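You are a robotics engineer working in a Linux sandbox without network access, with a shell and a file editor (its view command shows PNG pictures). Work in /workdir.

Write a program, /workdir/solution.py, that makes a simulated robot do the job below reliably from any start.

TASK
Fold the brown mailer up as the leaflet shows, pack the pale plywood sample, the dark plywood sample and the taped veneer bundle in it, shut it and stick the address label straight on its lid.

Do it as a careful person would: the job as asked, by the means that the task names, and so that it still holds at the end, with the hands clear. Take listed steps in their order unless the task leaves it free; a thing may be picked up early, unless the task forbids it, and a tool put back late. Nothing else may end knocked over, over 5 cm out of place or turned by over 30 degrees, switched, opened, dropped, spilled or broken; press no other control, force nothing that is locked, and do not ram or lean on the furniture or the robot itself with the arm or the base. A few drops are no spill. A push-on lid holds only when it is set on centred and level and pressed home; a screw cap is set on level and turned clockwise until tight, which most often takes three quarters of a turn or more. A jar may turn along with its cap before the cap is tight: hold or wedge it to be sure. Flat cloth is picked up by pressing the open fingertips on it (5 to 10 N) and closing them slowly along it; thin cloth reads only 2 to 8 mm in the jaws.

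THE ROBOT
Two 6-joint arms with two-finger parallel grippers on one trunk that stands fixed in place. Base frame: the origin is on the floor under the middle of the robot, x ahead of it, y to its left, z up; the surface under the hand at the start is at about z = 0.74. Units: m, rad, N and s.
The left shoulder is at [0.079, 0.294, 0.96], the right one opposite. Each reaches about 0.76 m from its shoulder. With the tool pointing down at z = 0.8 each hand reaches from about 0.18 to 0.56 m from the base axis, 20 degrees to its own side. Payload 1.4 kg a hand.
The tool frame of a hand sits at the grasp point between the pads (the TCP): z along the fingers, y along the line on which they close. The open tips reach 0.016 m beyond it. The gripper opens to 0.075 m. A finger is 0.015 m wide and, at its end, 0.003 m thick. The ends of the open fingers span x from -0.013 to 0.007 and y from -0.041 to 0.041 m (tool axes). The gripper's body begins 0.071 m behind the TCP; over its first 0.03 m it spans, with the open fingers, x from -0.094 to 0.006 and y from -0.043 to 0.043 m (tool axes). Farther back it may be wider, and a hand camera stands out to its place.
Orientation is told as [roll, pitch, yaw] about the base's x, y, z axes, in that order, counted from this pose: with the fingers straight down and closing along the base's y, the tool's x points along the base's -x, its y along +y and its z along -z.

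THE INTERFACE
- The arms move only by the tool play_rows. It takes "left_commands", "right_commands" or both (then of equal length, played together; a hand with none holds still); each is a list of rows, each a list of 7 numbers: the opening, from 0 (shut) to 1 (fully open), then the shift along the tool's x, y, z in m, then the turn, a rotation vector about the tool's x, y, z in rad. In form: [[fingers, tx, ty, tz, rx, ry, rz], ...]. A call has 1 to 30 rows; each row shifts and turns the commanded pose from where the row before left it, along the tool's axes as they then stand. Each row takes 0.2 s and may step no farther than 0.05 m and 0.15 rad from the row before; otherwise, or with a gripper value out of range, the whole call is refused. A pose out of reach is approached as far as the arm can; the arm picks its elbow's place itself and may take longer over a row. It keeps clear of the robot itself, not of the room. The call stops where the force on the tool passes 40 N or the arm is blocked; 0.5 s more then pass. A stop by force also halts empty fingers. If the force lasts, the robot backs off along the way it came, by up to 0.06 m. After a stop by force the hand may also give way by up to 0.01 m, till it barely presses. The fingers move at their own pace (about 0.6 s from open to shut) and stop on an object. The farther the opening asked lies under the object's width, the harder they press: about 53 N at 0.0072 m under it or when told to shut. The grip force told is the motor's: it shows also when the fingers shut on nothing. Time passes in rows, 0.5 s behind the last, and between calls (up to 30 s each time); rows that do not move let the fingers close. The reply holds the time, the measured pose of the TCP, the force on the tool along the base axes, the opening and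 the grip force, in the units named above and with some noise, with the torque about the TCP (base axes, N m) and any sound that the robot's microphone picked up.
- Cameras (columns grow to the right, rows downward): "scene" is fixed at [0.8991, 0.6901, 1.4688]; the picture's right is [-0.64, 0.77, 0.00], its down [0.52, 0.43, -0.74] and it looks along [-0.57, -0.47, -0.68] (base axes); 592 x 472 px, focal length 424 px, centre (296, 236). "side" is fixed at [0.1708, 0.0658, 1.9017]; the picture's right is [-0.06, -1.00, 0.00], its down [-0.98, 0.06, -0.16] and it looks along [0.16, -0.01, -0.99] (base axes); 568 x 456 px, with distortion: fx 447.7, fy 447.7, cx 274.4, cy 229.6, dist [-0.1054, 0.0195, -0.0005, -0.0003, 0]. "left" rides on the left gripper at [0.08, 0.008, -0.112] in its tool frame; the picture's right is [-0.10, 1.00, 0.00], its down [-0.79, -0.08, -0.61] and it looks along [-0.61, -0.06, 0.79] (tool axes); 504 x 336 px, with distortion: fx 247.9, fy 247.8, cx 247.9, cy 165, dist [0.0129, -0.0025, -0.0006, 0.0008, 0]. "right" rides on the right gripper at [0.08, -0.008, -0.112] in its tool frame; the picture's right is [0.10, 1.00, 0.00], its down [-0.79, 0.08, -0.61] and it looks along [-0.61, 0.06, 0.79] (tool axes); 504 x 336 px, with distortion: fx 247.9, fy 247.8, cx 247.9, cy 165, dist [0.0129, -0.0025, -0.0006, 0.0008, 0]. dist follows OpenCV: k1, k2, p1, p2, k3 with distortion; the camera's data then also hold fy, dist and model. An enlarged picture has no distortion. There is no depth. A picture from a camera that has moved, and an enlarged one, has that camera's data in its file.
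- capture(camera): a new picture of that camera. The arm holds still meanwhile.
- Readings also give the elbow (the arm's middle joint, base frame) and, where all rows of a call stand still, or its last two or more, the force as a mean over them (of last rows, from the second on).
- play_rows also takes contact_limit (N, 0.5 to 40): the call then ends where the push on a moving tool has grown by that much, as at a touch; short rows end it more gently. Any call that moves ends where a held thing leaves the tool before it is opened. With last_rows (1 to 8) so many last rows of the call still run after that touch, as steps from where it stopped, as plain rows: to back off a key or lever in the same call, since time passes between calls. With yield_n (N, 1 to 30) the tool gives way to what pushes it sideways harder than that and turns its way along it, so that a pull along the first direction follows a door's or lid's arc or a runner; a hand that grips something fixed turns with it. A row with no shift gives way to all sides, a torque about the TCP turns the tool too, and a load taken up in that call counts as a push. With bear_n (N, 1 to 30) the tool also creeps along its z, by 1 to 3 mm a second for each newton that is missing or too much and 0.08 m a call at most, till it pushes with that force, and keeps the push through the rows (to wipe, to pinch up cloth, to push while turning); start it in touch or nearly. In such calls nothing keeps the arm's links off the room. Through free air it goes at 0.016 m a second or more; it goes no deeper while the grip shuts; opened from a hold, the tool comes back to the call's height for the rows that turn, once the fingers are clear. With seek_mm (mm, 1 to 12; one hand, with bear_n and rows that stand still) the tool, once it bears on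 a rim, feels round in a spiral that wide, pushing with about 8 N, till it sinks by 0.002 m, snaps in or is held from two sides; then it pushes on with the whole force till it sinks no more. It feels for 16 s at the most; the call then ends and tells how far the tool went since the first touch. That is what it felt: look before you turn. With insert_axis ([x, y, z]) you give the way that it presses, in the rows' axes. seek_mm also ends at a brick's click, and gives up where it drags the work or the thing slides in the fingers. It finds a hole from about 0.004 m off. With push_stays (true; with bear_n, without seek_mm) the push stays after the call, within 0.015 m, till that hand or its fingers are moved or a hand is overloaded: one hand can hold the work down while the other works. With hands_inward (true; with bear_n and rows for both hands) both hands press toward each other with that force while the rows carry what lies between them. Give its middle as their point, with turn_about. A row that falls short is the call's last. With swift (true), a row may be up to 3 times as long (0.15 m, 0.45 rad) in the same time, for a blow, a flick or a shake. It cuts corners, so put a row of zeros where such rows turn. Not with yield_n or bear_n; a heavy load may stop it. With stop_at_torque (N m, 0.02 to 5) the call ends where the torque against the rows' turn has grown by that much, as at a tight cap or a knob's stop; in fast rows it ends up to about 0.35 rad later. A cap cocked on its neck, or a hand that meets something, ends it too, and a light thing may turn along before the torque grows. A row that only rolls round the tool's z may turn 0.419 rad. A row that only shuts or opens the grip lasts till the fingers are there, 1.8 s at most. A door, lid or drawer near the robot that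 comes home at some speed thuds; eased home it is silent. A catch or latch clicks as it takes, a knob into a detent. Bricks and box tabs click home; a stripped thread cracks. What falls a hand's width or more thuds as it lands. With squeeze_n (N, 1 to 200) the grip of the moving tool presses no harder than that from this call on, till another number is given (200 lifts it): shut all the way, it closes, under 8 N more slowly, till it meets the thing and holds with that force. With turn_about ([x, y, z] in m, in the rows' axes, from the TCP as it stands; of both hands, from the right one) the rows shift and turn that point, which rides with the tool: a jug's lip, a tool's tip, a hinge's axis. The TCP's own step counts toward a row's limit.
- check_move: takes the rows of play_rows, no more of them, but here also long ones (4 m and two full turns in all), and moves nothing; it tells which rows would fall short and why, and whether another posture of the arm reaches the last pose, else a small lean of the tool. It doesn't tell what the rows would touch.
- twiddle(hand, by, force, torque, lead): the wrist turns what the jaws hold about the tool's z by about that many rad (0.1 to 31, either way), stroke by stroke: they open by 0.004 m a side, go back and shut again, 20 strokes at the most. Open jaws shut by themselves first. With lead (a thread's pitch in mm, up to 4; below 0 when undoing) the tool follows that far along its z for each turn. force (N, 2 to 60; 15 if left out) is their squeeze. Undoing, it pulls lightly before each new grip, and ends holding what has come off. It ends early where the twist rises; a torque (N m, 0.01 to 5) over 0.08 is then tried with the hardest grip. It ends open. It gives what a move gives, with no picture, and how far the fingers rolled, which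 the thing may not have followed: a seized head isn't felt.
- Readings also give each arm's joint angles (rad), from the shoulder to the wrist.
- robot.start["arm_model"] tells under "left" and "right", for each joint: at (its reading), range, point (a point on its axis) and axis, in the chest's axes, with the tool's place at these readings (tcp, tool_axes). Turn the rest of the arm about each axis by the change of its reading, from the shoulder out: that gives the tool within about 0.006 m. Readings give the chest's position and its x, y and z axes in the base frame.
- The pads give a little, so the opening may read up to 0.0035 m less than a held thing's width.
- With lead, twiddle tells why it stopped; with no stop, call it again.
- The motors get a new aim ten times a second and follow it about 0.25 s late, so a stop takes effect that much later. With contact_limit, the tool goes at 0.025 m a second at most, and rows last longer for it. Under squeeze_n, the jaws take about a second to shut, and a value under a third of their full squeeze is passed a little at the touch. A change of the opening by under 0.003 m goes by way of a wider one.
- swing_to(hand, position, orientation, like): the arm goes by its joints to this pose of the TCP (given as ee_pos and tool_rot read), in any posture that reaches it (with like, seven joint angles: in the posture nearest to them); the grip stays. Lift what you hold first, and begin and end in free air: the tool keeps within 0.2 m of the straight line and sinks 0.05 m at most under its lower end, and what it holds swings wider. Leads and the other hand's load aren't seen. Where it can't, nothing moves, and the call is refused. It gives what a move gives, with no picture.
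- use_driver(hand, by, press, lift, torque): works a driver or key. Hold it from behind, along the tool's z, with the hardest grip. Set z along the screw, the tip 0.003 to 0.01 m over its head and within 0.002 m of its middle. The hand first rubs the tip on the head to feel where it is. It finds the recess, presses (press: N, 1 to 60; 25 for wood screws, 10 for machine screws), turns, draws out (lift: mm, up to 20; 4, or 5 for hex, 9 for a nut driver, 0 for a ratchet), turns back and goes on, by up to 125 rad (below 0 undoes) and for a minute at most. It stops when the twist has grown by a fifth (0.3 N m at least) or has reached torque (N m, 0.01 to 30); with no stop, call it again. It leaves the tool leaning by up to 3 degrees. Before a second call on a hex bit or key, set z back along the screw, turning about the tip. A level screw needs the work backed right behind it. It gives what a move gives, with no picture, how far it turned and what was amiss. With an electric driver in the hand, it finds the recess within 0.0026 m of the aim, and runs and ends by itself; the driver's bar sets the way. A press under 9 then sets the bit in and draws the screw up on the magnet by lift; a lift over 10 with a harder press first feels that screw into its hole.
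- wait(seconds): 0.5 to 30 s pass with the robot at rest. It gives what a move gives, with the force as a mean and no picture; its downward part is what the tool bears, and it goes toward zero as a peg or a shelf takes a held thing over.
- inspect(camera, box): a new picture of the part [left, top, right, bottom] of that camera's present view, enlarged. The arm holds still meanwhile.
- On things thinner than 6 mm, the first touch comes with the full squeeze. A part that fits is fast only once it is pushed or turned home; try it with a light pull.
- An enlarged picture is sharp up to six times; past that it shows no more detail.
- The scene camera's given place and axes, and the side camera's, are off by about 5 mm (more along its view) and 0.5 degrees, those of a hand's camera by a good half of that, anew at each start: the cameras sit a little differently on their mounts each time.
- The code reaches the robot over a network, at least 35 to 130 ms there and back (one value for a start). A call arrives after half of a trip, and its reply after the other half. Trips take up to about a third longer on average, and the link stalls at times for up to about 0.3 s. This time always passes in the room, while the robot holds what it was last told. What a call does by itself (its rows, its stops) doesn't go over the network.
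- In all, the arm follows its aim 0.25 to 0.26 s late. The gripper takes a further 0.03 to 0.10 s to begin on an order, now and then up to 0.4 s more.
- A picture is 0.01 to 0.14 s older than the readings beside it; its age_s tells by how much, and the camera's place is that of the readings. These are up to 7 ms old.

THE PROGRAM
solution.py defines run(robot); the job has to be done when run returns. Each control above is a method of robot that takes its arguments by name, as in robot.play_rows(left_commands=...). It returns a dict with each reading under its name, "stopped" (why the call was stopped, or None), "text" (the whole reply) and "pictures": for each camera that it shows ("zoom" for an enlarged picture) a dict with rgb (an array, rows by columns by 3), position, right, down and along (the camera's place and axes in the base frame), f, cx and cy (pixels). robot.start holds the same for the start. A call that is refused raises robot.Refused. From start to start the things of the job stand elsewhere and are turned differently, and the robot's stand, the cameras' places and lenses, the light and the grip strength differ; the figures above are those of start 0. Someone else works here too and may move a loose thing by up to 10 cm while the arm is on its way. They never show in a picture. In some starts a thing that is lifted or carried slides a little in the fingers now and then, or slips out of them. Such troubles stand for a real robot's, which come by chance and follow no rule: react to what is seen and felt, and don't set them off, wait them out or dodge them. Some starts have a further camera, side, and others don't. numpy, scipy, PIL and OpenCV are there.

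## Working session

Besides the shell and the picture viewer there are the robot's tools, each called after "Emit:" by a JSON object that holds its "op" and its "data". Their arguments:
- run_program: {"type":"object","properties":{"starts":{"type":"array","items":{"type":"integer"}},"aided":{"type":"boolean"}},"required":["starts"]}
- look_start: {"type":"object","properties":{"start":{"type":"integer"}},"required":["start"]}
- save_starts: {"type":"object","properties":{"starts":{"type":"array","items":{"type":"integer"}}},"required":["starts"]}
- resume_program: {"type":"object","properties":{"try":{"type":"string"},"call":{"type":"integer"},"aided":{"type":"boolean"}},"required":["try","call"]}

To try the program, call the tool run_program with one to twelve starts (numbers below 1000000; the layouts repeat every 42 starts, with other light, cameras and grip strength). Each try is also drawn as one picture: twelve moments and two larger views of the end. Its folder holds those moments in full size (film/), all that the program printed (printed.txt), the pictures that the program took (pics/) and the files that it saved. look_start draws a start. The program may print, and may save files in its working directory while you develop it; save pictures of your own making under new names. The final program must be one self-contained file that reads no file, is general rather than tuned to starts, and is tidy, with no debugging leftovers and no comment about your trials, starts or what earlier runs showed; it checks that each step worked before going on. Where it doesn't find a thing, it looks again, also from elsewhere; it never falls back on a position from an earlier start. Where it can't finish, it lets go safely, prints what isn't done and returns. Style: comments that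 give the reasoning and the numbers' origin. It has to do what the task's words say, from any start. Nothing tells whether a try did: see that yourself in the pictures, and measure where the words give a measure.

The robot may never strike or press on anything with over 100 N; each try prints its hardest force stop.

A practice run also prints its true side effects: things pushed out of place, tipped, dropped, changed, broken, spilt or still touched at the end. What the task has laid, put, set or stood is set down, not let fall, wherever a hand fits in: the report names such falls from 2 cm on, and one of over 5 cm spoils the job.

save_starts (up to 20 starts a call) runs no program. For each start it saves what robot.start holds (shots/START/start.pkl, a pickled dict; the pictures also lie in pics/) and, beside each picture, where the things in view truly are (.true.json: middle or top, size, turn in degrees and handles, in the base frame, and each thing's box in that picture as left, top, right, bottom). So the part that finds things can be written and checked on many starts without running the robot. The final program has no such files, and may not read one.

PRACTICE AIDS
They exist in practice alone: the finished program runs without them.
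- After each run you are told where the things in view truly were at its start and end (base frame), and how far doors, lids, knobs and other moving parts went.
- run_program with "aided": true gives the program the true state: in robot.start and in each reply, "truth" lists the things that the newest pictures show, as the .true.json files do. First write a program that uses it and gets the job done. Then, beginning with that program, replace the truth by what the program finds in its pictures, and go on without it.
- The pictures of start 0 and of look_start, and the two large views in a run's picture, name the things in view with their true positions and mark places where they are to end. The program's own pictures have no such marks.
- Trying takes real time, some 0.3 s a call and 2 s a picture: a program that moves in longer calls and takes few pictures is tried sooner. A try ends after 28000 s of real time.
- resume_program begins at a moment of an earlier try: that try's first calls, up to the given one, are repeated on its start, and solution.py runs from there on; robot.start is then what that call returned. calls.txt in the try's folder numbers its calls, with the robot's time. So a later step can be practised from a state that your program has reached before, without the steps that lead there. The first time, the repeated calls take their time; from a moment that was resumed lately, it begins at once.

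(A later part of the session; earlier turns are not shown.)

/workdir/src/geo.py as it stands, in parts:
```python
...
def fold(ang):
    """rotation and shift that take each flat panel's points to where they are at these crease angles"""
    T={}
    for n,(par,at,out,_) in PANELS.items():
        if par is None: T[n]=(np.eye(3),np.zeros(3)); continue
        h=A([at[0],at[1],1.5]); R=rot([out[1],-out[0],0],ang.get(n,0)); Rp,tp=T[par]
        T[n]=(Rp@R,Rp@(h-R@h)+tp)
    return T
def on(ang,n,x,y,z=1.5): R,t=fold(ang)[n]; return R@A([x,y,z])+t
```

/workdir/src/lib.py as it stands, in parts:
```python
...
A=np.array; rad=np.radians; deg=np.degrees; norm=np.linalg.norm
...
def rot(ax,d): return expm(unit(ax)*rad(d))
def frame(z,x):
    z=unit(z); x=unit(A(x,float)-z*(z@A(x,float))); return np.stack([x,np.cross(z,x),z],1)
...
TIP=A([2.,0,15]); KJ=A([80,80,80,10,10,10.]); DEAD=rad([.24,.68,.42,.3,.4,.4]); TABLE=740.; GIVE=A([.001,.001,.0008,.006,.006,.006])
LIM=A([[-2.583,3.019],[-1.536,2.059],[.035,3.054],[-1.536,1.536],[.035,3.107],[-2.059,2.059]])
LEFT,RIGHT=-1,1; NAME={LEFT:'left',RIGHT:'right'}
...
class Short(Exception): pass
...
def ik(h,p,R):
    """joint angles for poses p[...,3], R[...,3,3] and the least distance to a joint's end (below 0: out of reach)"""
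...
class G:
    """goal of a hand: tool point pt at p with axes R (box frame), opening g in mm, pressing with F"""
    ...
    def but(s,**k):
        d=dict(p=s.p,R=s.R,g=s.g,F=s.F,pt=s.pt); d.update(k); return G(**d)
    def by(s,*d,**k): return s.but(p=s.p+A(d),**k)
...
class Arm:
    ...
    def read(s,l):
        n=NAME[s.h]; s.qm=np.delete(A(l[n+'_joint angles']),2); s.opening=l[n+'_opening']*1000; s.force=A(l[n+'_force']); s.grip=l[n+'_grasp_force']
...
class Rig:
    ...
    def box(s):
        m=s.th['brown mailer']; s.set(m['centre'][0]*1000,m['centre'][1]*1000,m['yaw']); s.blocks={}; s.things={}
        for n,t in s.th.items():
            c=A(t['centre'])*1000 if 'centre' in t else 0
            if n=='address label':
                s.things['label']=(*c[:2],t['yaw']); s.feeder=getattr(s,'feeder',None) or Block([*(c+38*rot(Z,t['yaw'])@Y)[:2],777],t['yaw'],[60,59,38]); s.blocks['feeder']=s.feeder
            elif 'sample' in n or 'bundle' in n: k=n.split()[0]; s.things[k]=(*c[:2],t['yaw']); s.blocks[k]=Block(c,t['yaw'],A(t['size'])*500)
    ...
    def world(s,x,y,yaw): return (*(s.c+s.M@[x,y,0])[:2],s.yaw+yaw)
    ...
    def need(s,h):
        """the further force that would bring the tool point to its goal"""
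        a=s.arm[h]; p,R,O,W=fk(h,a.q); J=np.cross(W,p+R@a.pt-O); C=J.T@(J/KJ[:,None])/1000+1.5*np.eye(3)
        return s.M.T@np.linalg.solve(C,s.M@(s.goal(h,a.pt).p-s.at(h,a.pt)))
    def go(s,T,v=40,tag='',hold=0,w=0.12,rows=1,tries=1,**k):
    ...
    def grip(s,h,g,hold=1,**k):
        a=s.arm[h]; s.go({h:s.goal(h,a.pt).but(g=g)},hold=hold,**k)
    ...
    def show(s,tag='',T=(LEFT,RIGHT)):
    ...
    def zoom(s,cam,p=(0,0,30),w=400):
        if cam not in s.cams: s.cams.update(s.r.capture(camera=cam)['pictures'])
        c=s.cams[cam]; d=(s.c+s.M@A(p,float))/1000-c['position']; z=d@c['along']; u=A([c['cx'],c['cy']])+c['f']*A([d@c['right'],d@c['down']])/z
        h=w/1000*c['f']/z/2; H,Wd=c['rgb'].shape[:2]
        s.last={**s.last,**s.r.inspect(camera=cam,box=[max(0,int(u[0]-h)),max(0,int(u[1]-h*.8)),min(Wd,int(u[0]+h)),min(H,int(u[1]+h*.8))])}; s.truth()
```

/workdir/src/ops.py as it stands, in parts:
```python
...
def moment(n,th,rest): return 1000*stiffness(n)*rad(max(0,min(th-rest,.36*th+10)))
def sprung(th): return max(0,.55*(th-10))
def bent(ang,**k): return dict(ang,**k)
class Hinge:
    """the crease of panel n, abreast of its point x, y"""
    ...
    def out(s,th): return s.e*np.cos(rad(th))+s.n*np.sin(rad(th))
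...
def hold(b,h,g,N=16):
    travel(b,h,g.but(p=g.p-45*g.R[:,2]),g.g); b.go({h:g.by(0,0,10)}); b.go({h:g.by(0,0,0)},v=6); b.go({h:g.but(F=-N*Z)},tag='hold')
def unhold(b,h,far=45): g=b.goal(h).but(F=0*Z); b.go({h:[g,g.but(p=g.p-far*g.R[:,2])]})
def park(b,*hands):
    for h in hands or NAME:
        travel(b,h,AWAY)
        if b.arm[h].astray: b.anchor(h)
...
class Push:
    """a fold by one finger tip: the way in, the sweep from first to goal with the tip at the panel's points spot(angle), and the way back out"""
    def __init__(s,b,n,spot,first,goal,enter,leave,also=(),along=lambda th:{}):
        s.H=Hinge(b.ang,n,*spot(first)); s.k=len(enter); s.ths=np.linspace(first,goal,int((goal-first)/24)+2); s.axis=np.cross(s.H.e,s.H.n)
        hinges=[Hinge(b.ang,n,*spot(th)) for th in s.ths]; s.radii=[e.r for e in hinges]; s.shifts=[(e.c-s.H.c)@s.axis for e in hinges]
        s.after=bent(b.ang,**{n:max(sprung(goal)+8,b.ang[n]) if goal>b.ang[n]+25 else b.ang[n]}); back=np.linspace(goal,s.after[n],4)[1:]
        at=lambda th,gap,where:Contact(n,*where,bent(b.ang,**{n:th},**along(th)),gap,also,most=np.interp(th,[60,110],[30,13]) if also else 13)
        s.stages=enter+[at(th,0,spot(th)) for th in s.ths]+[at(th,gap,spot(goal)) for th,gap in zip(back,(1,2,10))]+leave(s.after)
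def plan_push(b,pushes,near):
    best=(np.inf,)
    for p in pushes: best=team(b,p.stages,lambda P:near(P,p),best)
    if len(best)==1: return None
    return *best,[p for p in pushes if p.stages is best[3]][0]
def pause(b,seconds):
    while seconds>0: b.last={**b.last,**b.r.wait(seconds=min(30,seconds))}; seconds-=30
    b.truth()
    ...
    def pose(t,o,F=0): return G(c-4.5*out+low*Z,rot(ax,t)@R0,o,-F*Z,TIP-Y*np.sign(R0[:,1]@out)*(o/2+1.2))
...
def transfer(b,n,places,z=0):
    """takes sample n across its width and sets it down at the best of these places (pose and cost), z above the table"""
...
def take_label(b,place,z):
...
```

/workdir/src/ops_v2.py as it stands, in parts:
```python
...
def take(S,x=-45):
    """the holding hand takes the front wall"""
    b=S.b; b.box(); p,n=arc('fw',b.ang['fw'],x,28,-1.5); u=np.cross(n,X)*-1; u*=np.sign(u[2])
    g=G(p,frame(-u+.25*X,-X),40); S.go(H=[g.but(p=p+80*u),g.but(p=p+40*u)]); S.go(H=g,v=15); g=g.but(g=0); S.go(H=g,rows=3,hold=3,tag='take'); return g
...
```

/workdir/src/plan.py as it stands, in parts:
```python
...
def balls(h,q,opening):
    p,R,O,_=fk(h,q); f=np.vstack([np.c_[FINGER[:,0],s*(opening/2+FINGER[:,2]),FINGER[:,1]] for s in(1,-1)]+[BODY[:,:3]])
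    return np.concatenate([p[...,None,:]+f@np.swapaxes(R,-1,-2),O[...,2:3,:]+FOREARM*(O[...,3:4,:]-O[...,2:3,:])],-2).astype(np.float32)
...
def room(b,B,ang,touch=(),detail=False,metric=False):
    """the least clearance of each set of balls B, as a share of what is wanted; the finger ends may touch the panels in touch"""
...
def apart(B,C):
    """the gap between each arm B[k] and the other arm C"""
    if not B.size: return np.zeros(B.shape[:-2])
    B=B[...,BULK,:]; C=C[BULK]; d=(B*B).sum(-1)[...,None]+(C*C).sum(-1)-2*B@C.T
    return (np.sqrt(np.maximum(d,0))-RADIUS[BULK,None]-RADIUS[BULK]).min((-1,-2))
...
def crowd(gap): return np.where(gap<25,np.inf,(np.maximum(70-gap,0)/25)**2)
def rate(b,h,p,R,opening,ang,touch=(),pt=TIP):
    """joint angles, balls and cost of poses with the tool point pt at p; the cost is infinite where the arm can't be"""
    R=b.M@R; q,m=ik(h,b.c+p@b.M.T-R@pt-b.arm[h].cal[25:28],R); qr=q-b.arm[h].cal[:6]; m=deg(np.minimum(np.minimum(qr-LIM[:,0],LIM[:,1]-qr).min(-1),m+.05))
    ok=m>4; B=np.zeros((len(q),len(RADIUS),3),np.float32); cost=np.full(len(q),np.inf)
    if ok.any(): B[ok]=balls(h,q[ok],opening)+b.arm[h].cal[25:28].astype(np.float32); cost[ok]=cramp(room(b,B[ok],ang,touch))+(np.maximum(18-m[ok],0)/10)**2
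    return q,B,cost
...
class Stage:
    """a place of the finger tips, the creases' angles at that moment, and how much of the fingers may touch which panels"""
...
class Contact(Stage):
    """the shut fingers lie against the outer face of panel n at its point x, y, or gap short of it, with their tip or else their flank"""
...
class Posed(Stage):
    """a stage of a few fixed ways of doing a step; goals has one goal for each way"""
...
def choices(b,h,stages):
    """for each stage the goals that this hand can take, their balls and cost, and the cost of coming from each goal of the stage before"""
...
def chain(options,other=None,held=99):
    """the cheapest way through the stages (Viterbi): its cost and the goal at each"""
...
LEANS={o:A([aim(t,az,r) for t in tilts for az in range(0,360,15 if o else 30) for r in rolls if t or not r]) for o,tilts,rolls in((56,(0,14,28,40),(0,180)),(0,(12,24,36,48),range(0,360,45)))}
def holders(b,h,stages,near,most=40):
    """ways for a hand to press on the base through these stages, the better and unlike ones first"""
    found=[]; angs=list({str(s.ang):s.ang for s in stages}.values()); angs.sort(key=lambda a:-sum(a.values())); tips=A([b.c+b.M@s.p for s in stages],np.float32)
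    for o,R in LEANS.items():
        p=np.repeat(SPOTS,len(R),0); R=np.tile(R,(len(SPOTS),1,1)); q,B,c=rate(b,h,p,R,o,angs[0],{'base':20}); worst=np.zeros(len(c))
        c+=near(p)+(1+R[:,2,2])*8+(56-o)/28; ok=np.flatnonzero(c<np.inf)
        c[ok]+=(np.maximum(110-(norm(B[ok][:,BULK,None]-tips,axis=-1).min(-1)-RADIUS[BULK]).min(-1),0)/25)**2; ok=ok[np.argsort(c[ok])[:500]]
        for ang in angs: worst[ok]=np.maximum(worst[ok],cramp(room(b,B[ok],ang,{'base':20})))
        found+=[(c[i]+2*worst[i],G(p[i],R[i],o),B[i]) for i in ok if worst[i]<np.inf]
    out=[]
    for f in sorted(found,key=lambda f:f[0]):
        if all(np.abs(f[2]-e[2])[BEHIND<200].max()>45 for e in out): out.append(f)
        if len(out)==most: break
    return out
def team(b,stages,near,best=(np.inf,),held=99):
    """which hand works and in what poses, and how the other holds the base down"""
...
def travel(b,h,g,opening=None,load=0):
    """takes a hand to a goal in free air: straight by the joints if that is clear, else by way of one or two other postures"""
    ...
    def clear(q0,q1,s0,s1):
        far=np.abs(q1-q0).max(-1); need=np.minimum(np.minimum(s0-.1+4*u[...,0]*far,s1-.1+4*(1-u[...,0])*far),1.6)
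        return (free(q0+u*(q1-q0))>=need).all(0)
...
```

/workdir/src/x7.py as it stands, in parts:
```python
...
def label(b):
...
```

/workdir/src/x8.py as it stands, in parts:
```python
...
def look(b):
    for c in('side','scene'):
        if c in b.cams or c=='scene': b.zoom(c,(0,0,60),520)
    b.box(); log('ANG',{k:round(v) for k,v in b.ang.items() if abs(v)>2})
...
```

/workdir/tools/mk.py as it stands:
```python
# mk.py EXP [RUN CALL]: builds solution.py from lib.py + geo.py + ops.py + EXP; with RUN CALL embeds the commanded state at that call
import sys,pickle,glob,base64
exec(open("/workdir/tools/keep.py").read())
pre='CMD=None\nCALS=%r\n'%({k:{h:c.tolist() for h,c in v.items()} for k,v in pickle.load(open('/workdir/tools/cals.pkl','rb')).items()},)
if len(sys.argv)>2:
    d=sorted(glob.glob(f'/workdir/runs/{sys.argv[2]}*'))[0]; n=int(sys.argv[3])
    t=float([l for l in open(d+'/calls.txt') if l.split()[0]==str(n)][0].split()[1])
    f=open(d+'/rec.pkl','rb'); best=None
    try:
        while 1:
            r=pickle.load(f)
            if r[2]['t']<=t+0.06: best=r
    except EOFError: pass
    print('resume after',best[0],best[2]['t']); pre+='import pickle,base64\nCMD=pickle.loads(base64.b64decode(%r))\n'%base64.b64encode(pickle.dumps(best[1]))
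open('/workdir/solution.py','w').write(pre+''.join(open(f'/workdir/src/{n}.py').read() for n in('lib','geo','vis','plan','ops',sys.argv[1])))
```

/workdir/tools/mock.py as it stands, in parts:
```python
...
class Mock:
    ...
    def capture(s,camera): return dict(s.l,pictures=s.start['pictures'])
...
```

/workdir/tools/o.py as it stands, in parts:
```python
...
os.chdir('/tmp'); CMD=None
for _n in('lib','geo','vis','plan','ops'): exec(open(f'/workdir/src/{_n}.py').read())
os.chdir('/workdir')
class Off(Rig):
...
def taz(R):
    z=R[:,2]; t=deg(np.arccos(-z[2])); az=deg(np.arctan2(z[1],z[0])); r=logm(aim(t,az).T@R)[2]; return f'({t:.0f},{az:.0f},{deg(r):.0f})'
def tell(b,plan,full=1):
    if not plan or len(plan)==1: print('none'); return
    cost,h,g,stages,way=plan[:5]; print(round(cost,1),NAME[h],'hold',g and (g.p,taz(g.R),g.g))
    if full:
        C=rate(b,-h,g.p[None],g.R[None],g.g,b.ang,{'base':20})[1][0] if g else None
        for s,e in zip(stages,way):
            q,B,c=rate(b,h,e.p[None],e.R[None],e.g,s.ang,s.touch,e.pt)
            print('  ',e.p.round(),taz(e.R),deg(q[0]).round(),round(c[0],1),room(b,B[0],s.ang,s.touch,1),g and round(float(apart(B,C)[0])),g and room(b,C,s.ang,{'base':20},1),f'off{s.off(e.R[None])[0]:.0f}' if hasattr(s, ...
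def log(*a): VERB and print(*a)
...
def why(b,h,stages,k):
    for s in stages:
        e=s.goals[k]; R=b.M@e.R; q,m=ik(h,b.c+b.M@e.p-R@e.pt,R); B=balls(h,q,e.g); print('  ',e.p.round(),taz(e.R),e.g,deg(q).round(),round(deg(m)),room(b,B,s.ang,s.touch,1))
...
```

```bash
cd /workdir; cp src/ops.py src/ops_v4.py; python3 - <<'E'
s=open('src/ops.py').read()
s=s.replace("def sprung(th): return max(0,.55*(th-10))","def sprung(th): return max(0,min(.6*th,.75*(th-18)))")
s=s.replace("{n:max(sprung(goal)+8,b.ang[n]) if goal>b.ang[n]+25 else b.ang[n]}","{n:max(sprung(goal),b.ang[n]) if goal>100 else goal-6}")
open('src/ops.py','w').write(s)
s=open('src/plan.py').read()
s=s.replace("angs.sort(key=lambda a:-sum(a.values()));","angs.sort(key=lambda a:-sum(a.values())); angs.append({n:a+20*(n[1:] in('fe','be') and a>45) for n,a in angs[0].items()});")
open('src/plan.py','w').write(s)
E
cat > src/end.py <<'E'
def clasp(n,way,ang,o=0,back=0,F=(0,0,0)):
    """the jaws across panel n: their tips at its point, pointing along d in its plane"""
    at,d,cam=way; R,t=fold(ang)[n]; z=R@d; u=cam*R[:,2]; return G(R@[*at,1.5]+t-back*z,np.c_[np.cross(u,z),u,z],o,F)
def wing_ways(n):
    s=1 if n[0]=='r' else -1
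    return [(((s*x,y),[-s*np.sin(rad(lean)),-np.cos(rad(lean)),0],cam),(lean/40)**2) for lean,x,y in((0,118,202),(15,118,202),(30,116,204),(45,114,204),(60,114,200)) for cam in(1,-1)]
def tuck_ways():
    return [(((s*x,y),[-s*np.sin(rad(lean)),-np.cos(rad(lean)),0],cam),(lean/90)**2) for lean,x,y in((0,0,258),(15,20,258),(30,30,260),(45,40,262),(60,48,265),(75,52,268),(90,54,270)) for s in(1,-1) for cam in(1,-1)]
def twist_stages(b,n,ways,path):
    ways,like=zip(*ways); angs=[b.ang]
    for k in path:
        a,e=angs[-1],bent(angs[-1],**k); m=int(max(abs(e[j]-a[j]) for j in k)/25)+1
        angs+=[{j:a[j]+(e[j]-a[j])*i/m for j in a} for i in range(1,m+1)]
    stage=lambda ang,*k:Posed([clasp(n,w,ang,*k) for w in ways],ang,{n:90},A(like)/6)
    return [stage(b.ang,28,62),stage(b.ang,28)]+[stage(a,3) for a in angs[1:]]+[stage(angs[-1],18),stage(angs[-1],18,62)]
def plan_twist(b,n,ways,path,near=None):
    stages=twist_stages(b,n,ways,path)
    if near: return team(b,stages,near)
    best=(np.inf,)
    for h in NAME:
        options=choices(b,h,stages); cost,goals=chain(options) if options else(np.inf,0)
        if cost<best[0]: best=cost,h,None,stages,goals
    return best
def twist(b,n,ways,paths,near=None,press=0,dwell=14):
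    """grips panel n and turns it about its creases; the first of the paths that the arm can follow is taken"""
    for path in paths:
        plan=plan_twist(b,n,ways,path,near)
        if len(plan)>1: break
    else: raise Short('no twist')
    cost,h,g,stages,goals=plan; log('plan twist',n,round(cost,1),NAME[h],path,goals[1].p,goals[1].R[:,2],goals[1].R[:,0],g and g.p); travel(b,h,goals[0],28)
    if g: hold(b,-h,g)
    b.go({h:goals[1]},v=12,tag='at'); b.grip(h,0,hold=3,squeeze_n=45); b.show('held')
    for i in range(2,len(goals)-2):
        before,now,after=(s.ang for s in stages[i-1:i+2]); b.go({h:goals[i].but(g=0,F=-press*fold(now)['l'][0][:,1])},v=10,w=.08,tag='twist')
        if any(before[k]<now[k]>after[k] for k in now): pause(b,dwell); b.show('top'); b.zoom('scene',(0,0,120),420)
    b.go({h:goals[-3].but(g=0)}); b.go({h:goals[-2]},hold=2,squeeze_n=200,tag='open'); b.go({h:goals[-1]},v=15,tag='off')
    if g: unhold(b,-h)
def near_middle(P): return norm(P[:,:2],axis=1)/50
def close_stages(b,x=0,rB=40):
    """the open jaws straddle the lid's front edge, one tip on the lid and one on the tuck flap"""
    ways=[(x,lean,cam,more) for x in(0,35,-35) for lean in(0,15,-15,30,-30) for cam in(1,-1) for more in(0,8)]; like=A([(lean/30)**2+abs(x)/50+more/16 for x,lean,_,more in ways]); stages=[]
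    touch={'l':70,'tf':70}
    def add(th,phi,r,t,back=0,wider=0,press=0):
        ang=bent(b.ang,l=th,tf=phi,fw=90); T=fold(ang); goals=[]; nl=T['l'][0][:,2]; nt=T['tf'][0][:,2]
        for x,lean,cam,more in ways:
            R=rot(X,t+more)@rot(Y,lean)@frame(-Z,cam*X); u=R[:,1]*np.sign(R[1,1]); clear=abs(np.sin(rad(lean)))*5
            if press: p=on(ang,'l',x,124.3+r,-clear); o=wider; F=press*nl
            else:
                B=on(ang,'tf',x,244.2+r,-clear); o=(on(ang,'l',0,200,-clear)-B)@nl/(u@nl); p=B+o*u; rA=(p-on(ang,'l',x,124.3))@T['l'][0][:,1]
                Mt=moment('tf',phi,b.tops['tf']); F=nt*Mt/r+nl*max(0,moment('l',th,b.tops['l'])-Mt*(1+120*np.cos(rad(phi))/r))/rA; p=p+u*wider/2; o=min(75,o+wider)
            goals.append(G(p-back*R[:,2],R,o,F*(not back),TIP+(R.T@u)*o/2))
        stages.append(Posed(goals,ang,touch,like/10))
    th,phi=b.ang['l'],b.ang['tf']; add(th,phi,46,0,45,8); add(th,phi,46,0,8,4)
    for e in((38,88,44,0),(46,102,42,4),(54,112,rB,10),(60,114,rB,15),(66,112,rB-2,20)): add(max(e[0],th),max(e[1],phi),*e[2:])
    for th,r,o,press in((68,76,75,3),(78,80,75,3.5),(88,84,75,4)): add(th,90,r,20,0,o,press)
    add(90,90,84,20,40,75,1)
    return stages
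def solo_plan(b,stages):
    best=(np.inf,)
    for h in NAME:
        options=choices(b,h,stages); cost,goals=chain(options) if options else(np.inf,0)
        if cost<best[0]: best=cost,h,None,stages,goals
    return best
def close(b):
    plan=solo_plan(b,close_stages(b))
    if len(plan)==1: raise Short('no close')
    cost,h,_,stages,goals=plan; log('plan close',round(cost,1),NAME[h],goals[4].p,goals[4].R[:,2],[round(g.g) for g in goals]); travel(b,h,goals[0],goals[0].g); b.go({h:goals[1]},v=12,tag='at'); dF=0*Z
    for i,e in enumerate(goals[2:-1]):
        for k in range(3):
            b.go({h:e.but(F=e.F+dF)},v=7,w=.07,tag=f'close{i}'); need=b.need(h); dF=dF+.6*need; dF*=min(1,5/norm(dF))
            if norm(need)<1: break
        if i in(0,3,4,5): b.zoom('scene',(0,0,80),320); b.last={**b.last,**b.r.capture(camera=NAME[-h])}
    b.go({h:e.but(p=b.at(h,e.pt),F=-12*Z)},tag='press'); pause(b,15); b.show('pressed'); b.go({h:e.but(p=b.at(h,e.pt),F=0*Z)}); b.go({h:goals[-1]},v=10,tag='off')
def pack(b):
    for n,(x,z) in zip(('pale','taped','dark'),((-30,3),(30,3),(0,21))):
        b.box(); b.blocks.pop('pale',0) if z>3 else 0; b.blocks.pop('taped',0) if z>3 else 0
        transfer(b,n,[(b.world(x,4,90),0)],z); park(b); look(b)
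def stick(b):
    h=RIGHT; pre,take,up,over,put=take_label(b,b.world(20,0,0),66.5); P=take.p
    def see():
        b.zoom('scene',b.at(h),260); t=b.th['address label']; log('LAB',b.M.T@(A(t['centre'])*1000-b.c),t['yaw']-b.yaw,t['tilt'],t['size'])
    travel(b,h,pre,36); b.go({h:take},v=10,tag='at'); b.grip(h,0,hold=4,squeeze_n=20); b.show('held')
    b.go({h:take.by(*(up.p-P)*.3,g=0)},v=5,tag='peel'); b.go({h:up},v=8,tag='up'); travel(b,h,over); see(); b.go({h:put},v=6,tag='put'); see()
    R=LEANS[56]; p=np.tile([20,25,68.],(len(R),1)); _,B,c=rate(b,-h,p,R,40,b.ang,{'l':20}); ok=c<np.inf; c[ok]+=crowd(apart(B[ok],b.balls(h))); log('press',c.min())
    if c.min()==np.inf: raise Short('no press')
    hold(b,-h,G(p[0],R[c.argmin()],40),10); see(); b.grip(h,10,hold=3); back=-put.R[:,2]*[1,1,0]; b.go({h:put.by(*(35*back+3*Z),g=10)},v=4,tag='off'); see(); b.go({h:put.by(*(45*back+50*Z),g=40)},tag='off'); unhold(b,-h); see()
E
sed -i "s/for _n in('lib','geo','vis','plan','ops')/for _n in('lib','geo','vis','plan','ops','end')/" tools/o.py
sed -i "s/'plan','ops',sys.argv\[1\]/'plan','ops','end',sys.argv[1]/" tools/mk.py
cat > /tmp/a.py <<'E'
exec(open('/workdir/tools/o.py').read())
BOX=dict(fw=90,bw=90,rfe=90,lfe=90,rbe=90,lbe=90,row=90,low=90,rwt=90,lwt=90,riw=90,liw=90)
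for pose in((430,0,-90),(380,0,-90)):
  print(pose)
  b=Off(pose,**BOX)
  for n in('rlw','llw'):
    for g in(150,135): t=time.time(); p=plan_twist(b,n,wing_ways(n),[{n:g},{n:.6*g-3}],near_middle); print(n,g,end=' '); tell(b,p,0); len(p)>1 and print('   ',taz(p[4][1].R),round(time.time()-t,1))
  for g in(160,145,130):
    p=plan_twist(b,'tf',tuck_ways(),[{'tf':g},{'tf':15}]); print('tuck first',g,end=' '); tell(b,p,0); len(p)>1 and print('   ',taz(p[4][1].R))
  b=Off(pose,**BOX,rlw=88,llw=88)
  for l,g in((0,120),(0,105),(-30,150),(-30,135),(-45,150),(-15,120)):
    p=plan_twist(b,'tf',tuck_ways(),[{'tf':g,'l':l},{'tf':50,'l':55},{'l':31,'tf':72}]); print('tuck after',l,g,end=' '); tell(b,p,0); len(p)>1 and print('   ',taz(p[4][1].R))
  b=Off(pose,**BOX,rlw=88,llw=88,l=31,tf=72); b.tops=dict(l=33,tf=85); p=solo_plan(b,close_stages(b)); tell(b,p,pose[0]==430); len(p)>1 and print([(round(g.g),g.F.round(1)) for g in p[4]])
E
OMP_NUM_THREADS=1 python3 /tmp/a.py
```

```text
(430, 0, -90)
rlw 150 none
rlw 135 none
llw 150 none
llw 135 none
tuck first 160 none
tuck first 145 none
tuck first 130 none
tuck after 0 120 none
tuck after 0 105 none
tuck after -30 150 none
tuck after -30 135 none
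tuck after -45 150 none
tuck after -15 120 none
0.7 left hold None
   [-12.  12. 203.] (15,0,0) [ 39.  41.  54.  76.  78. -50.] 0.4 {} None None 
   [ -2.  10. 167.] (15,0,0) [ 40.  41.  61.  68.  79. -49.] 0.0 {} None None 
   [  0.  10. 135.] (15,0,0) [ 40.  42.  67.  61.  79. -49.] 0.0 {} None None 
   [  0.  10. 118.] (16,15,15) [ 41.  39.  76.  52.  81. -48.] 0.0 {} None None 
   [  0.   8. 107.] (18,33,34) [ 43.  35.  86.  41.  86. -48.] 0.0 {} None None 
   [  0.   6. 100.] (21,44,46) [ 45.  33.  94.  32.  90. -47.] 0.0 {} None None 
   [ 0.  1. 94.] (25,52,55) [ 47.  31. 101.  24.  94. -47.] 0.0 {} None None 
   [ 0. -8. 95.] (25,52,55) [ 49.  29. 105.  22.  94. -45.] 0.0 {} None None 
   [  0. -16.  84.] (25,52,55) [ 49.  29. 107.  19.  95. -44.] 0.0 {} None None 
   [  0. -22.  70.] (25,52,55) [ 50.  30. 109.  16.  95. -44.] 0.0 {} None None 
   [-10. -36. 103.] (25,52,55) [ 51.  23. 111.  21.  95. -43.] 0.0 {} None None 
[(61, array([ 0.,  0., -0.])), (57, array([ 0.,  0., -0.])), (59, array([ 0. ,  0.2, -0.5])), (60, array([ 0. ,  2.1, -2.1])), (57, array([ 0. ,  3.3, -3.5])), (57, array([ 0. ,  3.4, -4. ])), (56, array([ 0. ,  3.6, -4.2])), (75, array([ 0. , -1.1, -2.8])), (75, array([ 0. , -0.7, -3.4])), (75, array([ 0. , -0.1, -4. ])), (75, array([ 0., -0., -0.]))]
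(380, 0, -90)
rlw 150 none
rlw 135 none
llw 150 none
llw 135 none
tuck first 160 none
tuck first 145 none
tuck first 130 none
tuck after 0 120 none
tuck after 0 105 none
tuck after -30 150 none
tuck after -30 135 none
tuck after -45 150 none
tuck after -15 120 none
0.3 left hold None
[(61, array([ 0.,  0., -0.])), (57, array([ 0.,  0., -0.])), (59, array([ 0. ,  0.2, -0.5])), (60, array([ 0. ,  2.1, -2.1])), (57, array([ 0. ,  3.3, -3.5])), (57, array([ 0. ,  3.4, -4. ])), (56, array([ 0. ,  3.6, -4.2])), (75, array([ 0. , -1.1, -2.8])), (75, array([ 0. , -0.7, -3.4])), (75, array([ 0. , -0.1, -4. ])), (75, array([ 0., -0., -0.]))]
```

```bash
cd /workdir; cat > /tmp/a.py <<'E'
exec(open('/workdir/tools/o.py').read())
BOX=dict(fw=90,bw=90,rfe=90,lfe=90,rbe=90,lbe=90,row=90,low=90,rwt=90,lwt=90,riw=90,liw=90)
b=Off((430,0,-90),**BOX); n='rlw'
st=twist_stages(b,n,wing_ways(n),[{n:150}])
for k in(2,3,6,7): print(k); why(b,RIGHT,st[:-2:2],k)
st=twist_stages(b,'tf',tuck_ways(),[{'tf':140}])
for k in(0,12,13,20,21): print(k); why(b,RIGHT,st[:-2:2],k)
E
OMP_NUM_THREADS=1 python3 /tmp/a.py
```

```text
2
   [134.  62. 202.] (15,-180,0) 28 [ 21.  46.  45.  84.  76. -69.] 4 {}
   [116.  52. 142.] (15,159,0) 3 [ 23.  41.  67.  62.  79. -44.] 26 {'l': (0.4, 42), 'tf': (-1.6, 70)}
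   [103.  38. 142.] (15,116,0) 3 [26. 37. 73. 55. 90.  0.] 33 {'l': (0.4, 42), 'tf': (-1.5, 70)}
   [ 84.  37. 142.] (15,73,-0) 3 [ 28.  41.  67.  62. 101.  44.] 26 {'l': (0.1, 42), 'tf': (-1.7, 56)}
   [ 69.  49. 142.] (15,30,-0) 3 [ 29.  51.  49.  80. 105.  89.] 8 {'l': (-1.4, 29), 'tf': (-1.8, 56)}
3
   [134.  62. 202.] (15,-180,-180) 28 [ 10.  38.  63.  76.  75. 100.] 12 {}
   [116.  52. 142.] (15,159,-180) 3 [ 14.  29.  92.  51.  78. 127.] -9 {}
   [103.  38. 142.] (15,116,-180) 3 [  26.   19.  106.   40.   90. -180.] -62 {}
   [ 84.  37. 142.] (15,73,180) 3 [  37.   29.   91.   51.  102. -127.] -9 {}
   [ 69.  49. 142.] (15,30,180) 3 [ 40.  55.  47.  80. 105. -80.] 8 {'l': (0.9, 56), 'tf': (-1.3, 91)}
6
   [158.  62. 188.] (45,-180,0) 28 [  6.  36.  71.  67.  45. -81.] 21 {}
   [112.  53. 144.] (45,159,0) 3 [ 14.  24. 101.  25.  55. -45.] 53 {}
   [102.  42. 144.] (45,116,0) 3 [ 26.  14. 117.   3.  90.   0.] 58 {}
   [ 86.  40. 144.] (45,73,0) 3 [ 37.  24. 101.  25. 125.  45.] 53 {'tf': (0.1, 70)}
   [ 73.  51. 144.] (45,30,-0) 3 [ 40.  59.  40.  91. 134. 104.] -3 {'l': (1.0, 29), 'tf': (-1.1, 91)}
7
   [158.  62. 188.] (45,-180,-180) 28 [-3. 40. 78. 64. 45. 86.] 24 {}
   [112.  53. 144.] (45,159,-180) 3 [  6.  26. 115.  15.  51. 126.] -8 {}
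   [102.  42. 144.] (45,116,-180) 3 [  26.   12.  140.  -16.   90. -180.] -62 {}
   [ 86.  40. 144.] (45,73,-180) 3 [  46.   26.  115.   15.  129. -126.] -8 {}
   [ 73.  51. 144.] (45,30,180) 3 [ 47.  70.  33.  93. 132. -66.] -5 {'tf': (0.4, 91)}
0
   [  0.  62. 260.] (0,-90,90) 28 [ 39.  61.  14. 105.  90. -51.] -94 {}
   [  0.  56. 197.] (23,90,-90) 3 [ 44.  51.  41.  70. 106. -48.] 10 {}
   [  0.  49. 189.] (70,90,-90) 3 [ 54.  33. 108. -19. 140. -64.] 38 {}
   [  0.  49. 178.] (117,90,-90) 3 [  53.   77.   94. -121.  136. -121.] -33 {'table': (0.5, 265)}
12
   [ 84.  62. 246.] (45,-180,0) 28 [ 16.  38.  55.  72.  47. -69.] 16 {}
   [ 40.  54. 201.] (50,158,-31) 3 [ 24.  19. 100.  21.  58. -63.] 55 {}
   [ 40.  45. 190.] (76,137,-76) 3 [ 32.  17. 143. -55.  76. -79.] 32 {}
   [ 40.  46. 176.] (109,138,-110) 3 [  31.   65.  131. -126.   74. -104.] -38 {'rfe': (1.0, 155), 'row': (1.0, 155)}
13
   [ 84.  62. 246.] (45,-180,-180) 28 [  7.  36.  72.  65.  45. 100.] 18 {}
   [ 40.  54. 201.] (50,158,149) 3 [ 14.  25. 105.  16.  52. 107.] 11 {}
   [ 40.  45. 190.] (76,137,104) 3 [ 17.  26. 136. -56.  61.  97.] 21 {}
   [ 40.  46. 176.] (109,138,70) 3 [  17.   59.  128. -118.   60.   81.] -30 {'rlw': (-0.7, 70)}
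20
   [112.  62. 224.] (75,-180,0) 28 [  3.  35.  81.  53.  15. -78.] 13 {}
   [ 52.  52. 206.] (76,174,-24) 3 [ 12.  22. 112.  -7.  23. -60.] 21 {}
   [ 52.  39. 192.] (85,166,-71) 3 [ 15.  26. 138. -64.  29. -80.] 24 {}
   [ 52.  40. 174.] (97,167,-116) 3 [  14.   57.  131. -112.   29. -103.] -24 {}
21
   [112.  62. 224.] (75,-180,-180) 28 [ 0. 44. 85. 50. 15. 90.] 13 {}
   [ 52.  52. 206.] (76,174,156) 3 [  8.  38. 107. -10.  20. 113.] 5 {'l': (0.4, 42), 'rlw': (-1.5, 70)}
   [ 52.  39. 192.] (85,166,109) 3 [  8.  42. 117. -56.  23.  97.] 21 {'l': (0.4, 42), 'rlw': (-0.9, 70)}
   [ 52.  40. 174.] (97,167,64) 3 [  8.  53. 114. -95.  23.  80.] -7 {'l': (-0.1, 42), 'rlw': (-1.4, 91)}
```

```bash
cd /workdir; python3 - <<'E'
s=open('src/end.py').read()
s=s.replace("((0,118,202),(15,118,202),(30,116,204),(45,114,204),(60,114,200))","((0,122,208),(15,126,210),(25,124,208),(35,120,206),(45,118,204),(55,118,202),(70,118,198))")
open('src/end.py','w').write(s)
E
cat > /tmp/a.py <<'E'
exec(open('/workdir/tools/o.py').read())
BOX=dict(fw=90,bw=90,rfe=90,lfe=90,rbe=90,lbe=90,row=90,low=90,rwt=90,lwt=90,riw=90,liw=90)
yaws=(-150,-130,-110,-90,-70,-50,-30)
def m(title,f,xs=(470,420,370),ys=(80,0,-80),**ang):
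    print(title,'  '.join(f'{a:<12}' for a in yaws))
    for x in xs:
        o=''
        for a in yaws:
            for y in ys:
                b=Off((x,y,a),**BOX,**ang); p=f(b); o+=f'{NAME[p[1]][0]}{min(p[0],99):<3.0f}' if len(p)>1 else '.   '
            o+='| '
        print(x,o)
for g in(150,125): m(f'rlw{g}',lambda b:plan_twist(b,'rlw',wing_ways('rlw'),[{'rlw':110},{'rlw':g,'tf':-(g-110)/3},{'rlw':80,'tf':0}]))
for g in(160,140): m(f'tf{g}',lambda b:plan_twist(b,'tf',tuck_ways(),[{'tf':g},{'tf':15}]))
for l,g in((0,100),(-30,125),(-45,140)): m(f'tf after {l} {g}',lambda b:plan_twist(b,'tf',tuck_ways(),[{'tf':g,'l':l},{'l':10,'tf':.6*g}]),rlw=85,llw=85)
E
OMP_NUM_THREADS=1 python3 /tmp/a.py
```

```text
rlw150 -150          -130          -110          -90           -70           -50           -30         
470 l11 .   .   | .   .   .   | .   .   .   | .   .   .   | .   .   .   | .   .   .   | .   .   .   | 
420 .   .   .   | .   .   .   | .   .   .   | .   .   r9  | .   .   .   | .   .   .   | .   .   .   | 
370 .   .   .   | .   .   .   | .   .   .   | .   .   r9  | .   .   .   | .   .   .   | .   .   .   | 
rlw125 -150          -130          -110          -90           -70           -50           -30         
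470 l6  .   .   | .   .   .   | .   r5  r4  | r4  r4  .   | .   .   .   | .   .   .   | .   .   .   | 
420 .   .   .   | .   .   .   | .   r5  r4  | r4  r4  r6  | .   .   .   | .   .   .   | .   .   .   | 
370 .   .   .   | .   .   .   | .   r13 r12 | r4  r4  r5  | .   .   .   | .   .   .   | .   .   .   | 
tf160 -150          -130          -110          -90           -70           -50           -30         
470 .   .   .   | .   .   .   | .   .   .   | .   .   .   | .   .   .   | .   .   .   | .   .   .   | 
420 .   .   .   | .   .   .   | .   .   .   | .   .   .   | .   .   .   | .   .   .   | .   .   .   | 
370 .   .   .   | .   .   .   | .   .   .   | .   .   .   | .   .   .   | .   .   .   | .   .   .   | 
tf140 -150          -130          -110          -90           -70           -50           -30         
470 .   .   .   | .   .   .   | .   .   .   | .   .   .   | .   .   .   | .   .   .   | .   .   .   | 
420 .   .   .   | .   .   .   | .   .   .   | .   .   .   | .   .   .   | .   .   .   | .   .   .   | 
370 .   .   .   | .   .   .   | .   .   .   | .   .   .   | .   .   .   | .   .   .   | .   .   .   | 
tf after 0 100 -150          -130          -110          -90           -70           -50           -30         
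470 .   .   .   | .   .   .   | .   .   .   | .   .   .   | .   .   .   | .   .   .   | .   .   .   | 
420 .   .   .   | .   .   .   | .   .   .   | .   .   .   | .   .   .   | .   .   .   | .   .   .   | 
370 .   .   .   | .   .   .   | .   .   .   | .   .   .   | .   .   .   | .   .   .   | .   .   .   | 
tf after -30 125 -150          -130          -110          -90           -70           -50           -30         
470 .   .   .   | r1  .   .   | .   .   .   | .   .   .   | .   .   .   | .   .   l1  | .   .   .   | 
420 .   .   .   | .   .   .   | .   .   .   | .   .   .   | .   .   .   | .   .   .   | .   .   .   | 
370 .   .   .   | .   .   .   | .   .   .   | .   .   .   | .   .   .   | .   .   .   | .   .   .   | 
tf after -45 140 -150          -130          -110          -90           -70           -50           -30         
470 .   .   .   | .   .   .   | .   .   .   | .   .   .   | .   .   .   | .   .   .   | .   .   .   | 
420 .   .   .   | .   .   .   | .   .   .   | .   .   .   | .   .   .   | .   .   .   | .   .   .   | 
370 .   .   .   | .   .   .   | .   .   .   | .   .   .   | .   .   .   | .   .   .   | .   .   .   | 
```

```bash
cd /workdir; cat >> tools/o.py <<'E'
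def blame(b,h,stages,ks=None,label=lambda k:k):
    for k in ks or range(len(stages[0].goals)):
        o=[]
        for i,s in enumerate(stages):
            e=s.goals[k]; R=b.M@e.R; q,m=ik(h,b.c+b.M@e.p-R@e.pt,R); B=balls(h,q,e.g); bad={n:v for n,v in room(b,B,s.ang,s.touch,1).items() if v[0]<.3}
            lim=np.minimum(q-LIM[:,0],LIM[:,1]-q)
            if deg(m)<4: o.append(f'{i}:q{lim.argmin()+1}({deg(m):.0f})')
            elif bad: o.append(f'{i}:'+','.join(f'{n}{v[1]}({v[0]})' for n,v in bad.items()))
        print(label(k),' '.join(o[:5]) or 'OK')
BOX=dict(fw=90,bw=90,rfe=90,lfe=90,rbe=90,lbe=90,row=90,low=90,rwt=90,lwt=90,riw=90,liw=90)
E
cat > /tmp/a.py <<'E'
exec(open('/workdir/tools/o.py').read())
W=tuck_ways(); lab=lambda k:(W[k][0][0],W[k][0][2])
for pose in((380,-60,-90),):
  b=Off(pose,**BOX,rlw=85,llw=85); st=twist_stages(b,'tf',W,[{'tf':90},{'tf':135,'l':-45},{'l':10,'tf':80}]); print(pose,[(round(s.ang['l']),round(s.ang['tf'])) for s in st]); blame(b,RIGHT,st,range(16),lab)
for pose in((420,-40,-120),):
  b=Off(pose,**BOX); st=twist_stages(b,'tf',W,[{'tf':150}]); print(pose,[(round(s.ang['l']),round(s.ang['tf'])) for s in st]); blame(b,RIGHT,st,[k for k in range(12,28) if k%4<2],lab)
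E
OMP_NUM_THREADS=1 python3 /tmp/a.py
```

```text
(380, -60, -90) [(0, 0), (0, 0), (0, 22), (0, 45), (0, 68), (0, 90), (-22, 112), (-45, 135), (-27, 117), (-8, 98), (10, 80), (10, 80), (10, 80)]
((0, 258), 1) 0:q4(-29) 1:q4(-9) 5:q4(3) 10:q4(0) 11:q4(0)
((0, 258), -1) 0:q4(-11) 1:q6(1) 2:q6(-2) 3:q6(-1) 5:q4(-11)
((0, 258), 1) 0:q4(-29) 1:q4(-9) 5:q4(3) 10:q4(0) 11:q4(0)
((0, 258), -1) 0:q4(-11) 1:q6(1) 2:q6(-2) 3:q6(-1) 5:q4(-11)
((20, 258), 1) 0:q4(-3) 5:q4(-8) 6:q4(-4) 7:q4(-4) 8:q4(-4)
((20, 258), -1) 5:q4(-17) 6:q4(-11) 7:q4(-9) 8:q4(-10) 9:q4(-14)
((-20, 258), 1) 0:q4(-74) 1:q4(-39) 6:llw70(-0.8) 7:llw91(-1.1) 8:llw70(-0.8)
((-20, 258), -1) 0:q4(-36) 1:q4(-18) 2:q6(-14) 3:q6(-17) 4:q6(-11)
((30, 260), 1) 5:q4(-16) 6:q4(-11) 7:q4(-10) 8:q4(-10) 9:q4(-13)
((30, 260), -1) 5:q4(-16) 6:q4(-9) 7:q4(-7) 8:q4(-9) 9:q4(-13)
((-30, 260), 1) 0:q4(-117) 1:q4(-74) 2:q4(-26) 5:q4(-74) 6:q5(3)
((-30, 260), -1) 0:q4(-81) 1:q4(-38) 2:q6(-28) 3:q6(-39) 4:q6(-51)
((40, 262), 1) 5:q4(-20) 6:q4(-13) 7:q4(-11) 8:q4(-12) 9:q4(-17)
((40, 262), -1) 5:q4(-10) 6:q4(-4) 7:q4(-2) 8:q4(-3) 9:q4(-7)
((-40, 262), 1) 0:q4(-157) 1:q4(-108) 2:q4(-73) 3:q4(-46) 4:q4(-38)
((-40, 262), -1) 0:q4(-127) 1:q4(-78) 2:q6(-43) 3:q6(-60) 4:q6(-29)
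(420, -40, -120) [(0, 0), (0, 0), (0, 21), (0, 43), (0, 64), (0, 86), (0, 107), (0, 129), (0, 150), (0, 150), (0, 150)]
((40, 262), 1) 5:q4(-0) 6:q4(-37) 7:q4(-55) 8:q4(-61) 9:q4(-61)
((40, 262), -1) 0:q6(-15) 1:q6(-22) 2:q6(-16) 3:q6(-7) 5:q4(-9)
((48, 265), 1) 5:q4(-10) 6:q4(-39) 7:q4(-54) 8:q4(-58) 9:q4(-58)
((48, 265), -1) 0:q6(-17) 1:q6(-27) 2:q6(-17) 3:q6(-5) 4:rlw70(-0.6)
((52, 268), 1) 5:q4(-15) 6:q4(-36) 7:q4(-46) 8:q4(-49) 9:q4(-49)
((52, 268), -1) 0:q6(-31) 1:q6(-41) 2:q6(-24) 3:q6(-8) 4:rlw70(-1.1)
((54, 270), 1) 4:q4(-5) 5:q4(-15) 6:q4(-23) 7:q4(-26) 8:q6(-32)
((54, 270), -1) 0:q6(-62) 1:q6(-62) 2:q6(-41) 3:q6(-19) 4:q4(-5)
```

```bash
cd /workdir; python3 - <<'E'
s=open('src/end.py').read()
a=s.index('def wing_ways'); e=s.index('def tuck_ways')
s=s[:a]+'''def wing_pushes(b,n,goal=156):
    """the finger takes the wing low down, where it has little leverage on the lid's crease"""
    s=1 if n[0]=='r' else -1; r=b.ang[n]; out=[]
    for x,y in((137,180),):
        H=Hinge(b.ang,n,s*x,y); clear=lambda e:Stage(H.at(e[n],H.r+30,28)+25*Z,e)
        out.append(Push(b,n,lambda th:(s*x,y),r,goal,[clear(b.ang),Contact(n,s*x,y,b.ang,16)],lambda e:[clear(e)],along=lambda th:{'l':b.ang['l']+7*np.cos(rad(th))*min(1,(th-r)/20)}))
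    return out
'''+s[e:]
s=s.replace("((0,0,258),(15,20,258),(30,30,260),(45,40,262),(60,48,265),(75,52,268),(90,54,270))","((0,0,260),(10,20,260),(20,25,261),(30,30,262),(40,36,263),(50,42,264),(60,48,266))")
s=s.replace("p=p+u*wider/2; o=min(75,o+wider)","o=min(75,o+wider); p=B+o*u")
s=s.replace("Mt=moment('tf',phi,b.tops['tf']); F=nt*Mt/r+nl*max(0,moment('l',th,b.tops['l'])-Mt*(1+120*np.cos(rad(phi))/r))/rA","Mt=moment('tf',phi,b.ang['tf']); F=nt*Mt/r+nl*(not wider)*max(0,moment('l',th,b.ang['l'])-Mt*(1+120*np.cos(rad(phi))/r))/rA")
a=s.index("    th,phi=b.ang['l'],b.ang['tf']; add("); e=s.index("    for th,r,o,press in")
s=s[:a]+'''    th,phi=b.ang['l'],b.ang['tf']; add(th,phi,45,0,40,20); add(th,phi,45,0,8,20)
    for e in((3,65,45,0,0,16),(6,85,45,0,0,12),(10,102,44,0,0,6),(16,112,43,0),(30,114,42,0),(45,114,rB,0),(56,114,rB,3),(61,114,rB,6),(66,112,rB-2,10)):
        if e[1]>phi: add(max(e[0],th+e[0]/3),*e[1:])
'''+s[e:]
s=s.replace("((68,76,75,3),(78,80,75,3.5),(88,84,75,4)): add(th,90,r,20,0,o,press)","((70,62,75,4),(79,70,75,4),(88,78,75,4)): add(th,90,r,15,0,o,press)").replace("add(90,90,84,20,40,75,1)","add(90,90,78,15,40,75,1)")
s=s.replace("for lean in(0,15,-15,30,-30)","for lean in(0,15,-15,30,-30,40,-40)").replace("if i in(0,3,4,5)","if i in(2,4,6,7,8,9)")
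open('src/end.py','w').write(s)
E
cat > /tmp/a.py <<'E'
exec(open('/workdir/tools/o.py').read())
yaws=(-130,-110,-90,-70)
def m(title,f,xs=(470,420,370,320),ys=(80,0,-80),**ang):
    print(title,'  '.join(f'{a:<12}' for a in yaws))
    for x in xs:
        o=''
        for a in yaws:
            for y in ys:
                b=Off((x,y,a),**BOX,**ang); p=f(b); o+=f'{NAME[p[1]][0]}{min(p[0],99):<3.0f}' if p and len(p)>1 else '.   '
            o+='| '
        print(x,o,flush=True)
for l,g in((-10,80),(-10,90)): m(f'tf after {l} {g}',lambda b:plan_twist(b,'tf',tuck_ways(),[{'tf':g,'l':l},{'l':0,'tf':.6*g}]),rlw=88,llw=88)
m('close',lambda b:solo_plan(b,close_stages(b)),rlw=88,llw=88,tf=48)
b=Off((420,0,-90),**BOX); t=time.time(); tell(b,plan_push(b,wing_pushes(b,'rlw'),near_hinge)); print(time.time()-t)
b=Off((420,0,-90),**BOX,rlw=88,llw=88,tf=48); p=solo_plan(b,close_stages(b)); tell(b,p); print([(round(g.g),g.F.round(1)[1:]) for g in p[4]])
E
OMP_NUM_THREADS=1 python3 /tmp/a.py
```

```text
tf after -10 80 -130          -110          -90           -70         
470 r0  r0  r0  | r0  r0  r0  | r1  l1  l1  | l0  l0  l0  | 
420 r0  r0  r0  | r0  r0  r0  | r1  l1  l1  | l0  l0  l0  | 
370 r0  r0  r0  | r0  r0  r0  | r0  l0  l0  | l0  l0  l0  | 
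320 r0  r0  r0  | r0  r0  r0  | r0  l0  l0  | l0  l0  l0  | 
tf after -10 90 -130          -110          -90           -70         
470 r0  r0  r0  | r0  r0  r0  | .   l5  .   | l0  l0  l0  | 
420 r0  r0  r0  | r0  r0  r0  | r1  l1  l1  | l0  l0  l0  | 
370 r0  r0  r0  | r0  r0  r0  | r0  l1  l0  | l0  l0  l0  | 
320 .   r3  r2  | .   l3  l2  | r1  l2  l1  | r2  r3  .   | 
close -130          -110          -90           -70         
470 r3  r2  r2  | r3  r2  r2  | l3  l5  r3  | l2  l2  l3  | 
420 r2  r2  r1  | r3  r2  r2  | l2  l2  r2  | l2  l2  l3  | 
370 r2  r1  r1  | r2  r2  r1  | l1  r2  r1  | l1  l2  l2  | 
320 l3  l3  r3  | l2  l3  r2  | l1  l2  r1  | l2  r3  r2  | 
13.6 right hold (array([-66. , -44. ,   4.5]), '(0,0,15)', 56)
   [167.  91. 145.] (48,180,165) [-4. 52. 69. 63. 42. 69.] 0.0 {} 206 {} 
   [137.  84. 120.] (48,180,165) [-0. 51. 77. 52. 42. 75.] 0.0 {} 175 {} off5
   [137.  68. 120.] (48,180,165) [-0. 48. 83. 49. 42. 75.] 0.0 {} 167 {} off5
   [135.  43. 118.] (48,180,165) [-0. 43. 93. 45. 42. 75.] 0.0 {} 156 {} off3
   [127.  28. 117.] (48,180,165) [ 1. 40. 98. 41. 42. 77.] 0.0 {} 143 {} off3
   [114.  19. 118.] (48,180,165) [  3.  38. 102.  37.  42.  80.] 0.0 {} 127 {} off3
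   [ 97.  16. 120.] (48,180,165) [  6.  37. 103.  34.  42.  83.] 0.0 {} 110 {} off2
   [ 79.  21. 122.] (48,180,165) [  8.  37. 102.  32.  43.  87.] 0.0 {} 96 {} off3
   [ 64.  31. 123.] (48,180,165) [10. 39. 99. 31. 43. 90.] 0.0 {} 86 {} off2
   [ 52.  46. 122.] (48,164,150) [ 13.  33. 111.   8.  49. 100.] 0.0 {} 61 {} off2
   [ 63.  32. 123.] (48,164,150) [ 12.  30. 115.   7.  49.  98.] 0.0 {} 66 {} off2
   [ 79.  21. 122.] (48,164,150) [  9.  28. 118.   8.  48.  96.] 0.0 {} 79 {} off2
   [103.  16. 120.] (48,164,150) [  6.  28. 119.  10.  46.  91.] 0.0 {} 102 {} off3
   [117. -15. 145.] (48,164,150) [  4.  19. 126.  15.  46.  89.] 0.0 {} 116 {} 
1.0774002075195312
2.3 left hold None
   [-20.  80. 259.] (31,14,16) [ 31.  37.  50.  70.  68. -57.] 0.0 {} None None 
   [ -4.  84. 232.] (31,14,16) [ 32.  39.  54.  64.  69. -56.] 0.0 {} None None 
   [  0.  74. 213.] (31,14,16) [ 33.  35.  64.  57.  69. -55.] 0.0 {} None None 
   [  0.  64. 195.] (31,14,16) [ 34.  33.  72.  51.  70. -54.] 0.0 {} None None 
   [  0.  52. 177.] (31,14,16) [ 35.  31.  79.  46.  70. -53.] 0.0 {} None None 
   [  0.  37. 163.] (31,14,16) [ 35.  30.  84.  42.  70. -52.] 0.0 {} None None 
   [  0.  21. 143.] (31,14,16) [ 37.  27.  92.  36.  71. -51.] 0.0 {} None None 
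   [  0.  11. 121.] (31,14,16) [ 38.  27.  99.  29.  71. -50.] 0.0 {} None None 
   [  0.  10. 104.] (32,18,21) [ 39.  26. 105.  21.  74. -50.] 0.0 {} None None 
   [ 0.  9. 98.] (33,23,27) [ 40.  25. 109.  16.  76. -50.] 0.0 {} None None 
   [ 0.  5. 94.] (35,28,33) [ 42.  24. 115.   9.  79. -50.] 0.0 {} None None 
   [ 0.  5. 89.] (37,34,40) [ 44.  23. 121.  -1.  83. -50.] 0.0 {} None None 
   [ 0. -6. 82.] (37,34,40) [ 45.  23. 124.  -3.  83. -49.] 0.0 {} None None 
   [  0. -16.  71.] (37,34,40) [ 46.  23. 126.  -6.  84. -48.] 0.0 {} None None 
   [-20. -30. 100.] (37,34,40) [ 46.  14. 130.  -1.  84. -49.] 0.0 {} None None 
[(55, array([-0.,  0.])), (55, array([-0.,  0.])), (59, array([-1.1, -2.6])), (61, array([ 0.1, -6.2])), (54, array([ 3. , -7.4])), (46, array([ 4.1, -7.3])), (47, array([ 5.2, -6.6])), (53, array([ 6.2, -6.1])), (60, array([ 6.7, -5.8])), (62, array([ 6.9, -5.6])), (61, array([ 7.8, -5.1])), (75, array([-1.4, -3.8])), (75, array([-0.8, -3.9])), (75, array([-0.1, -4. ])), (75, array([-0., -0.]))]
```

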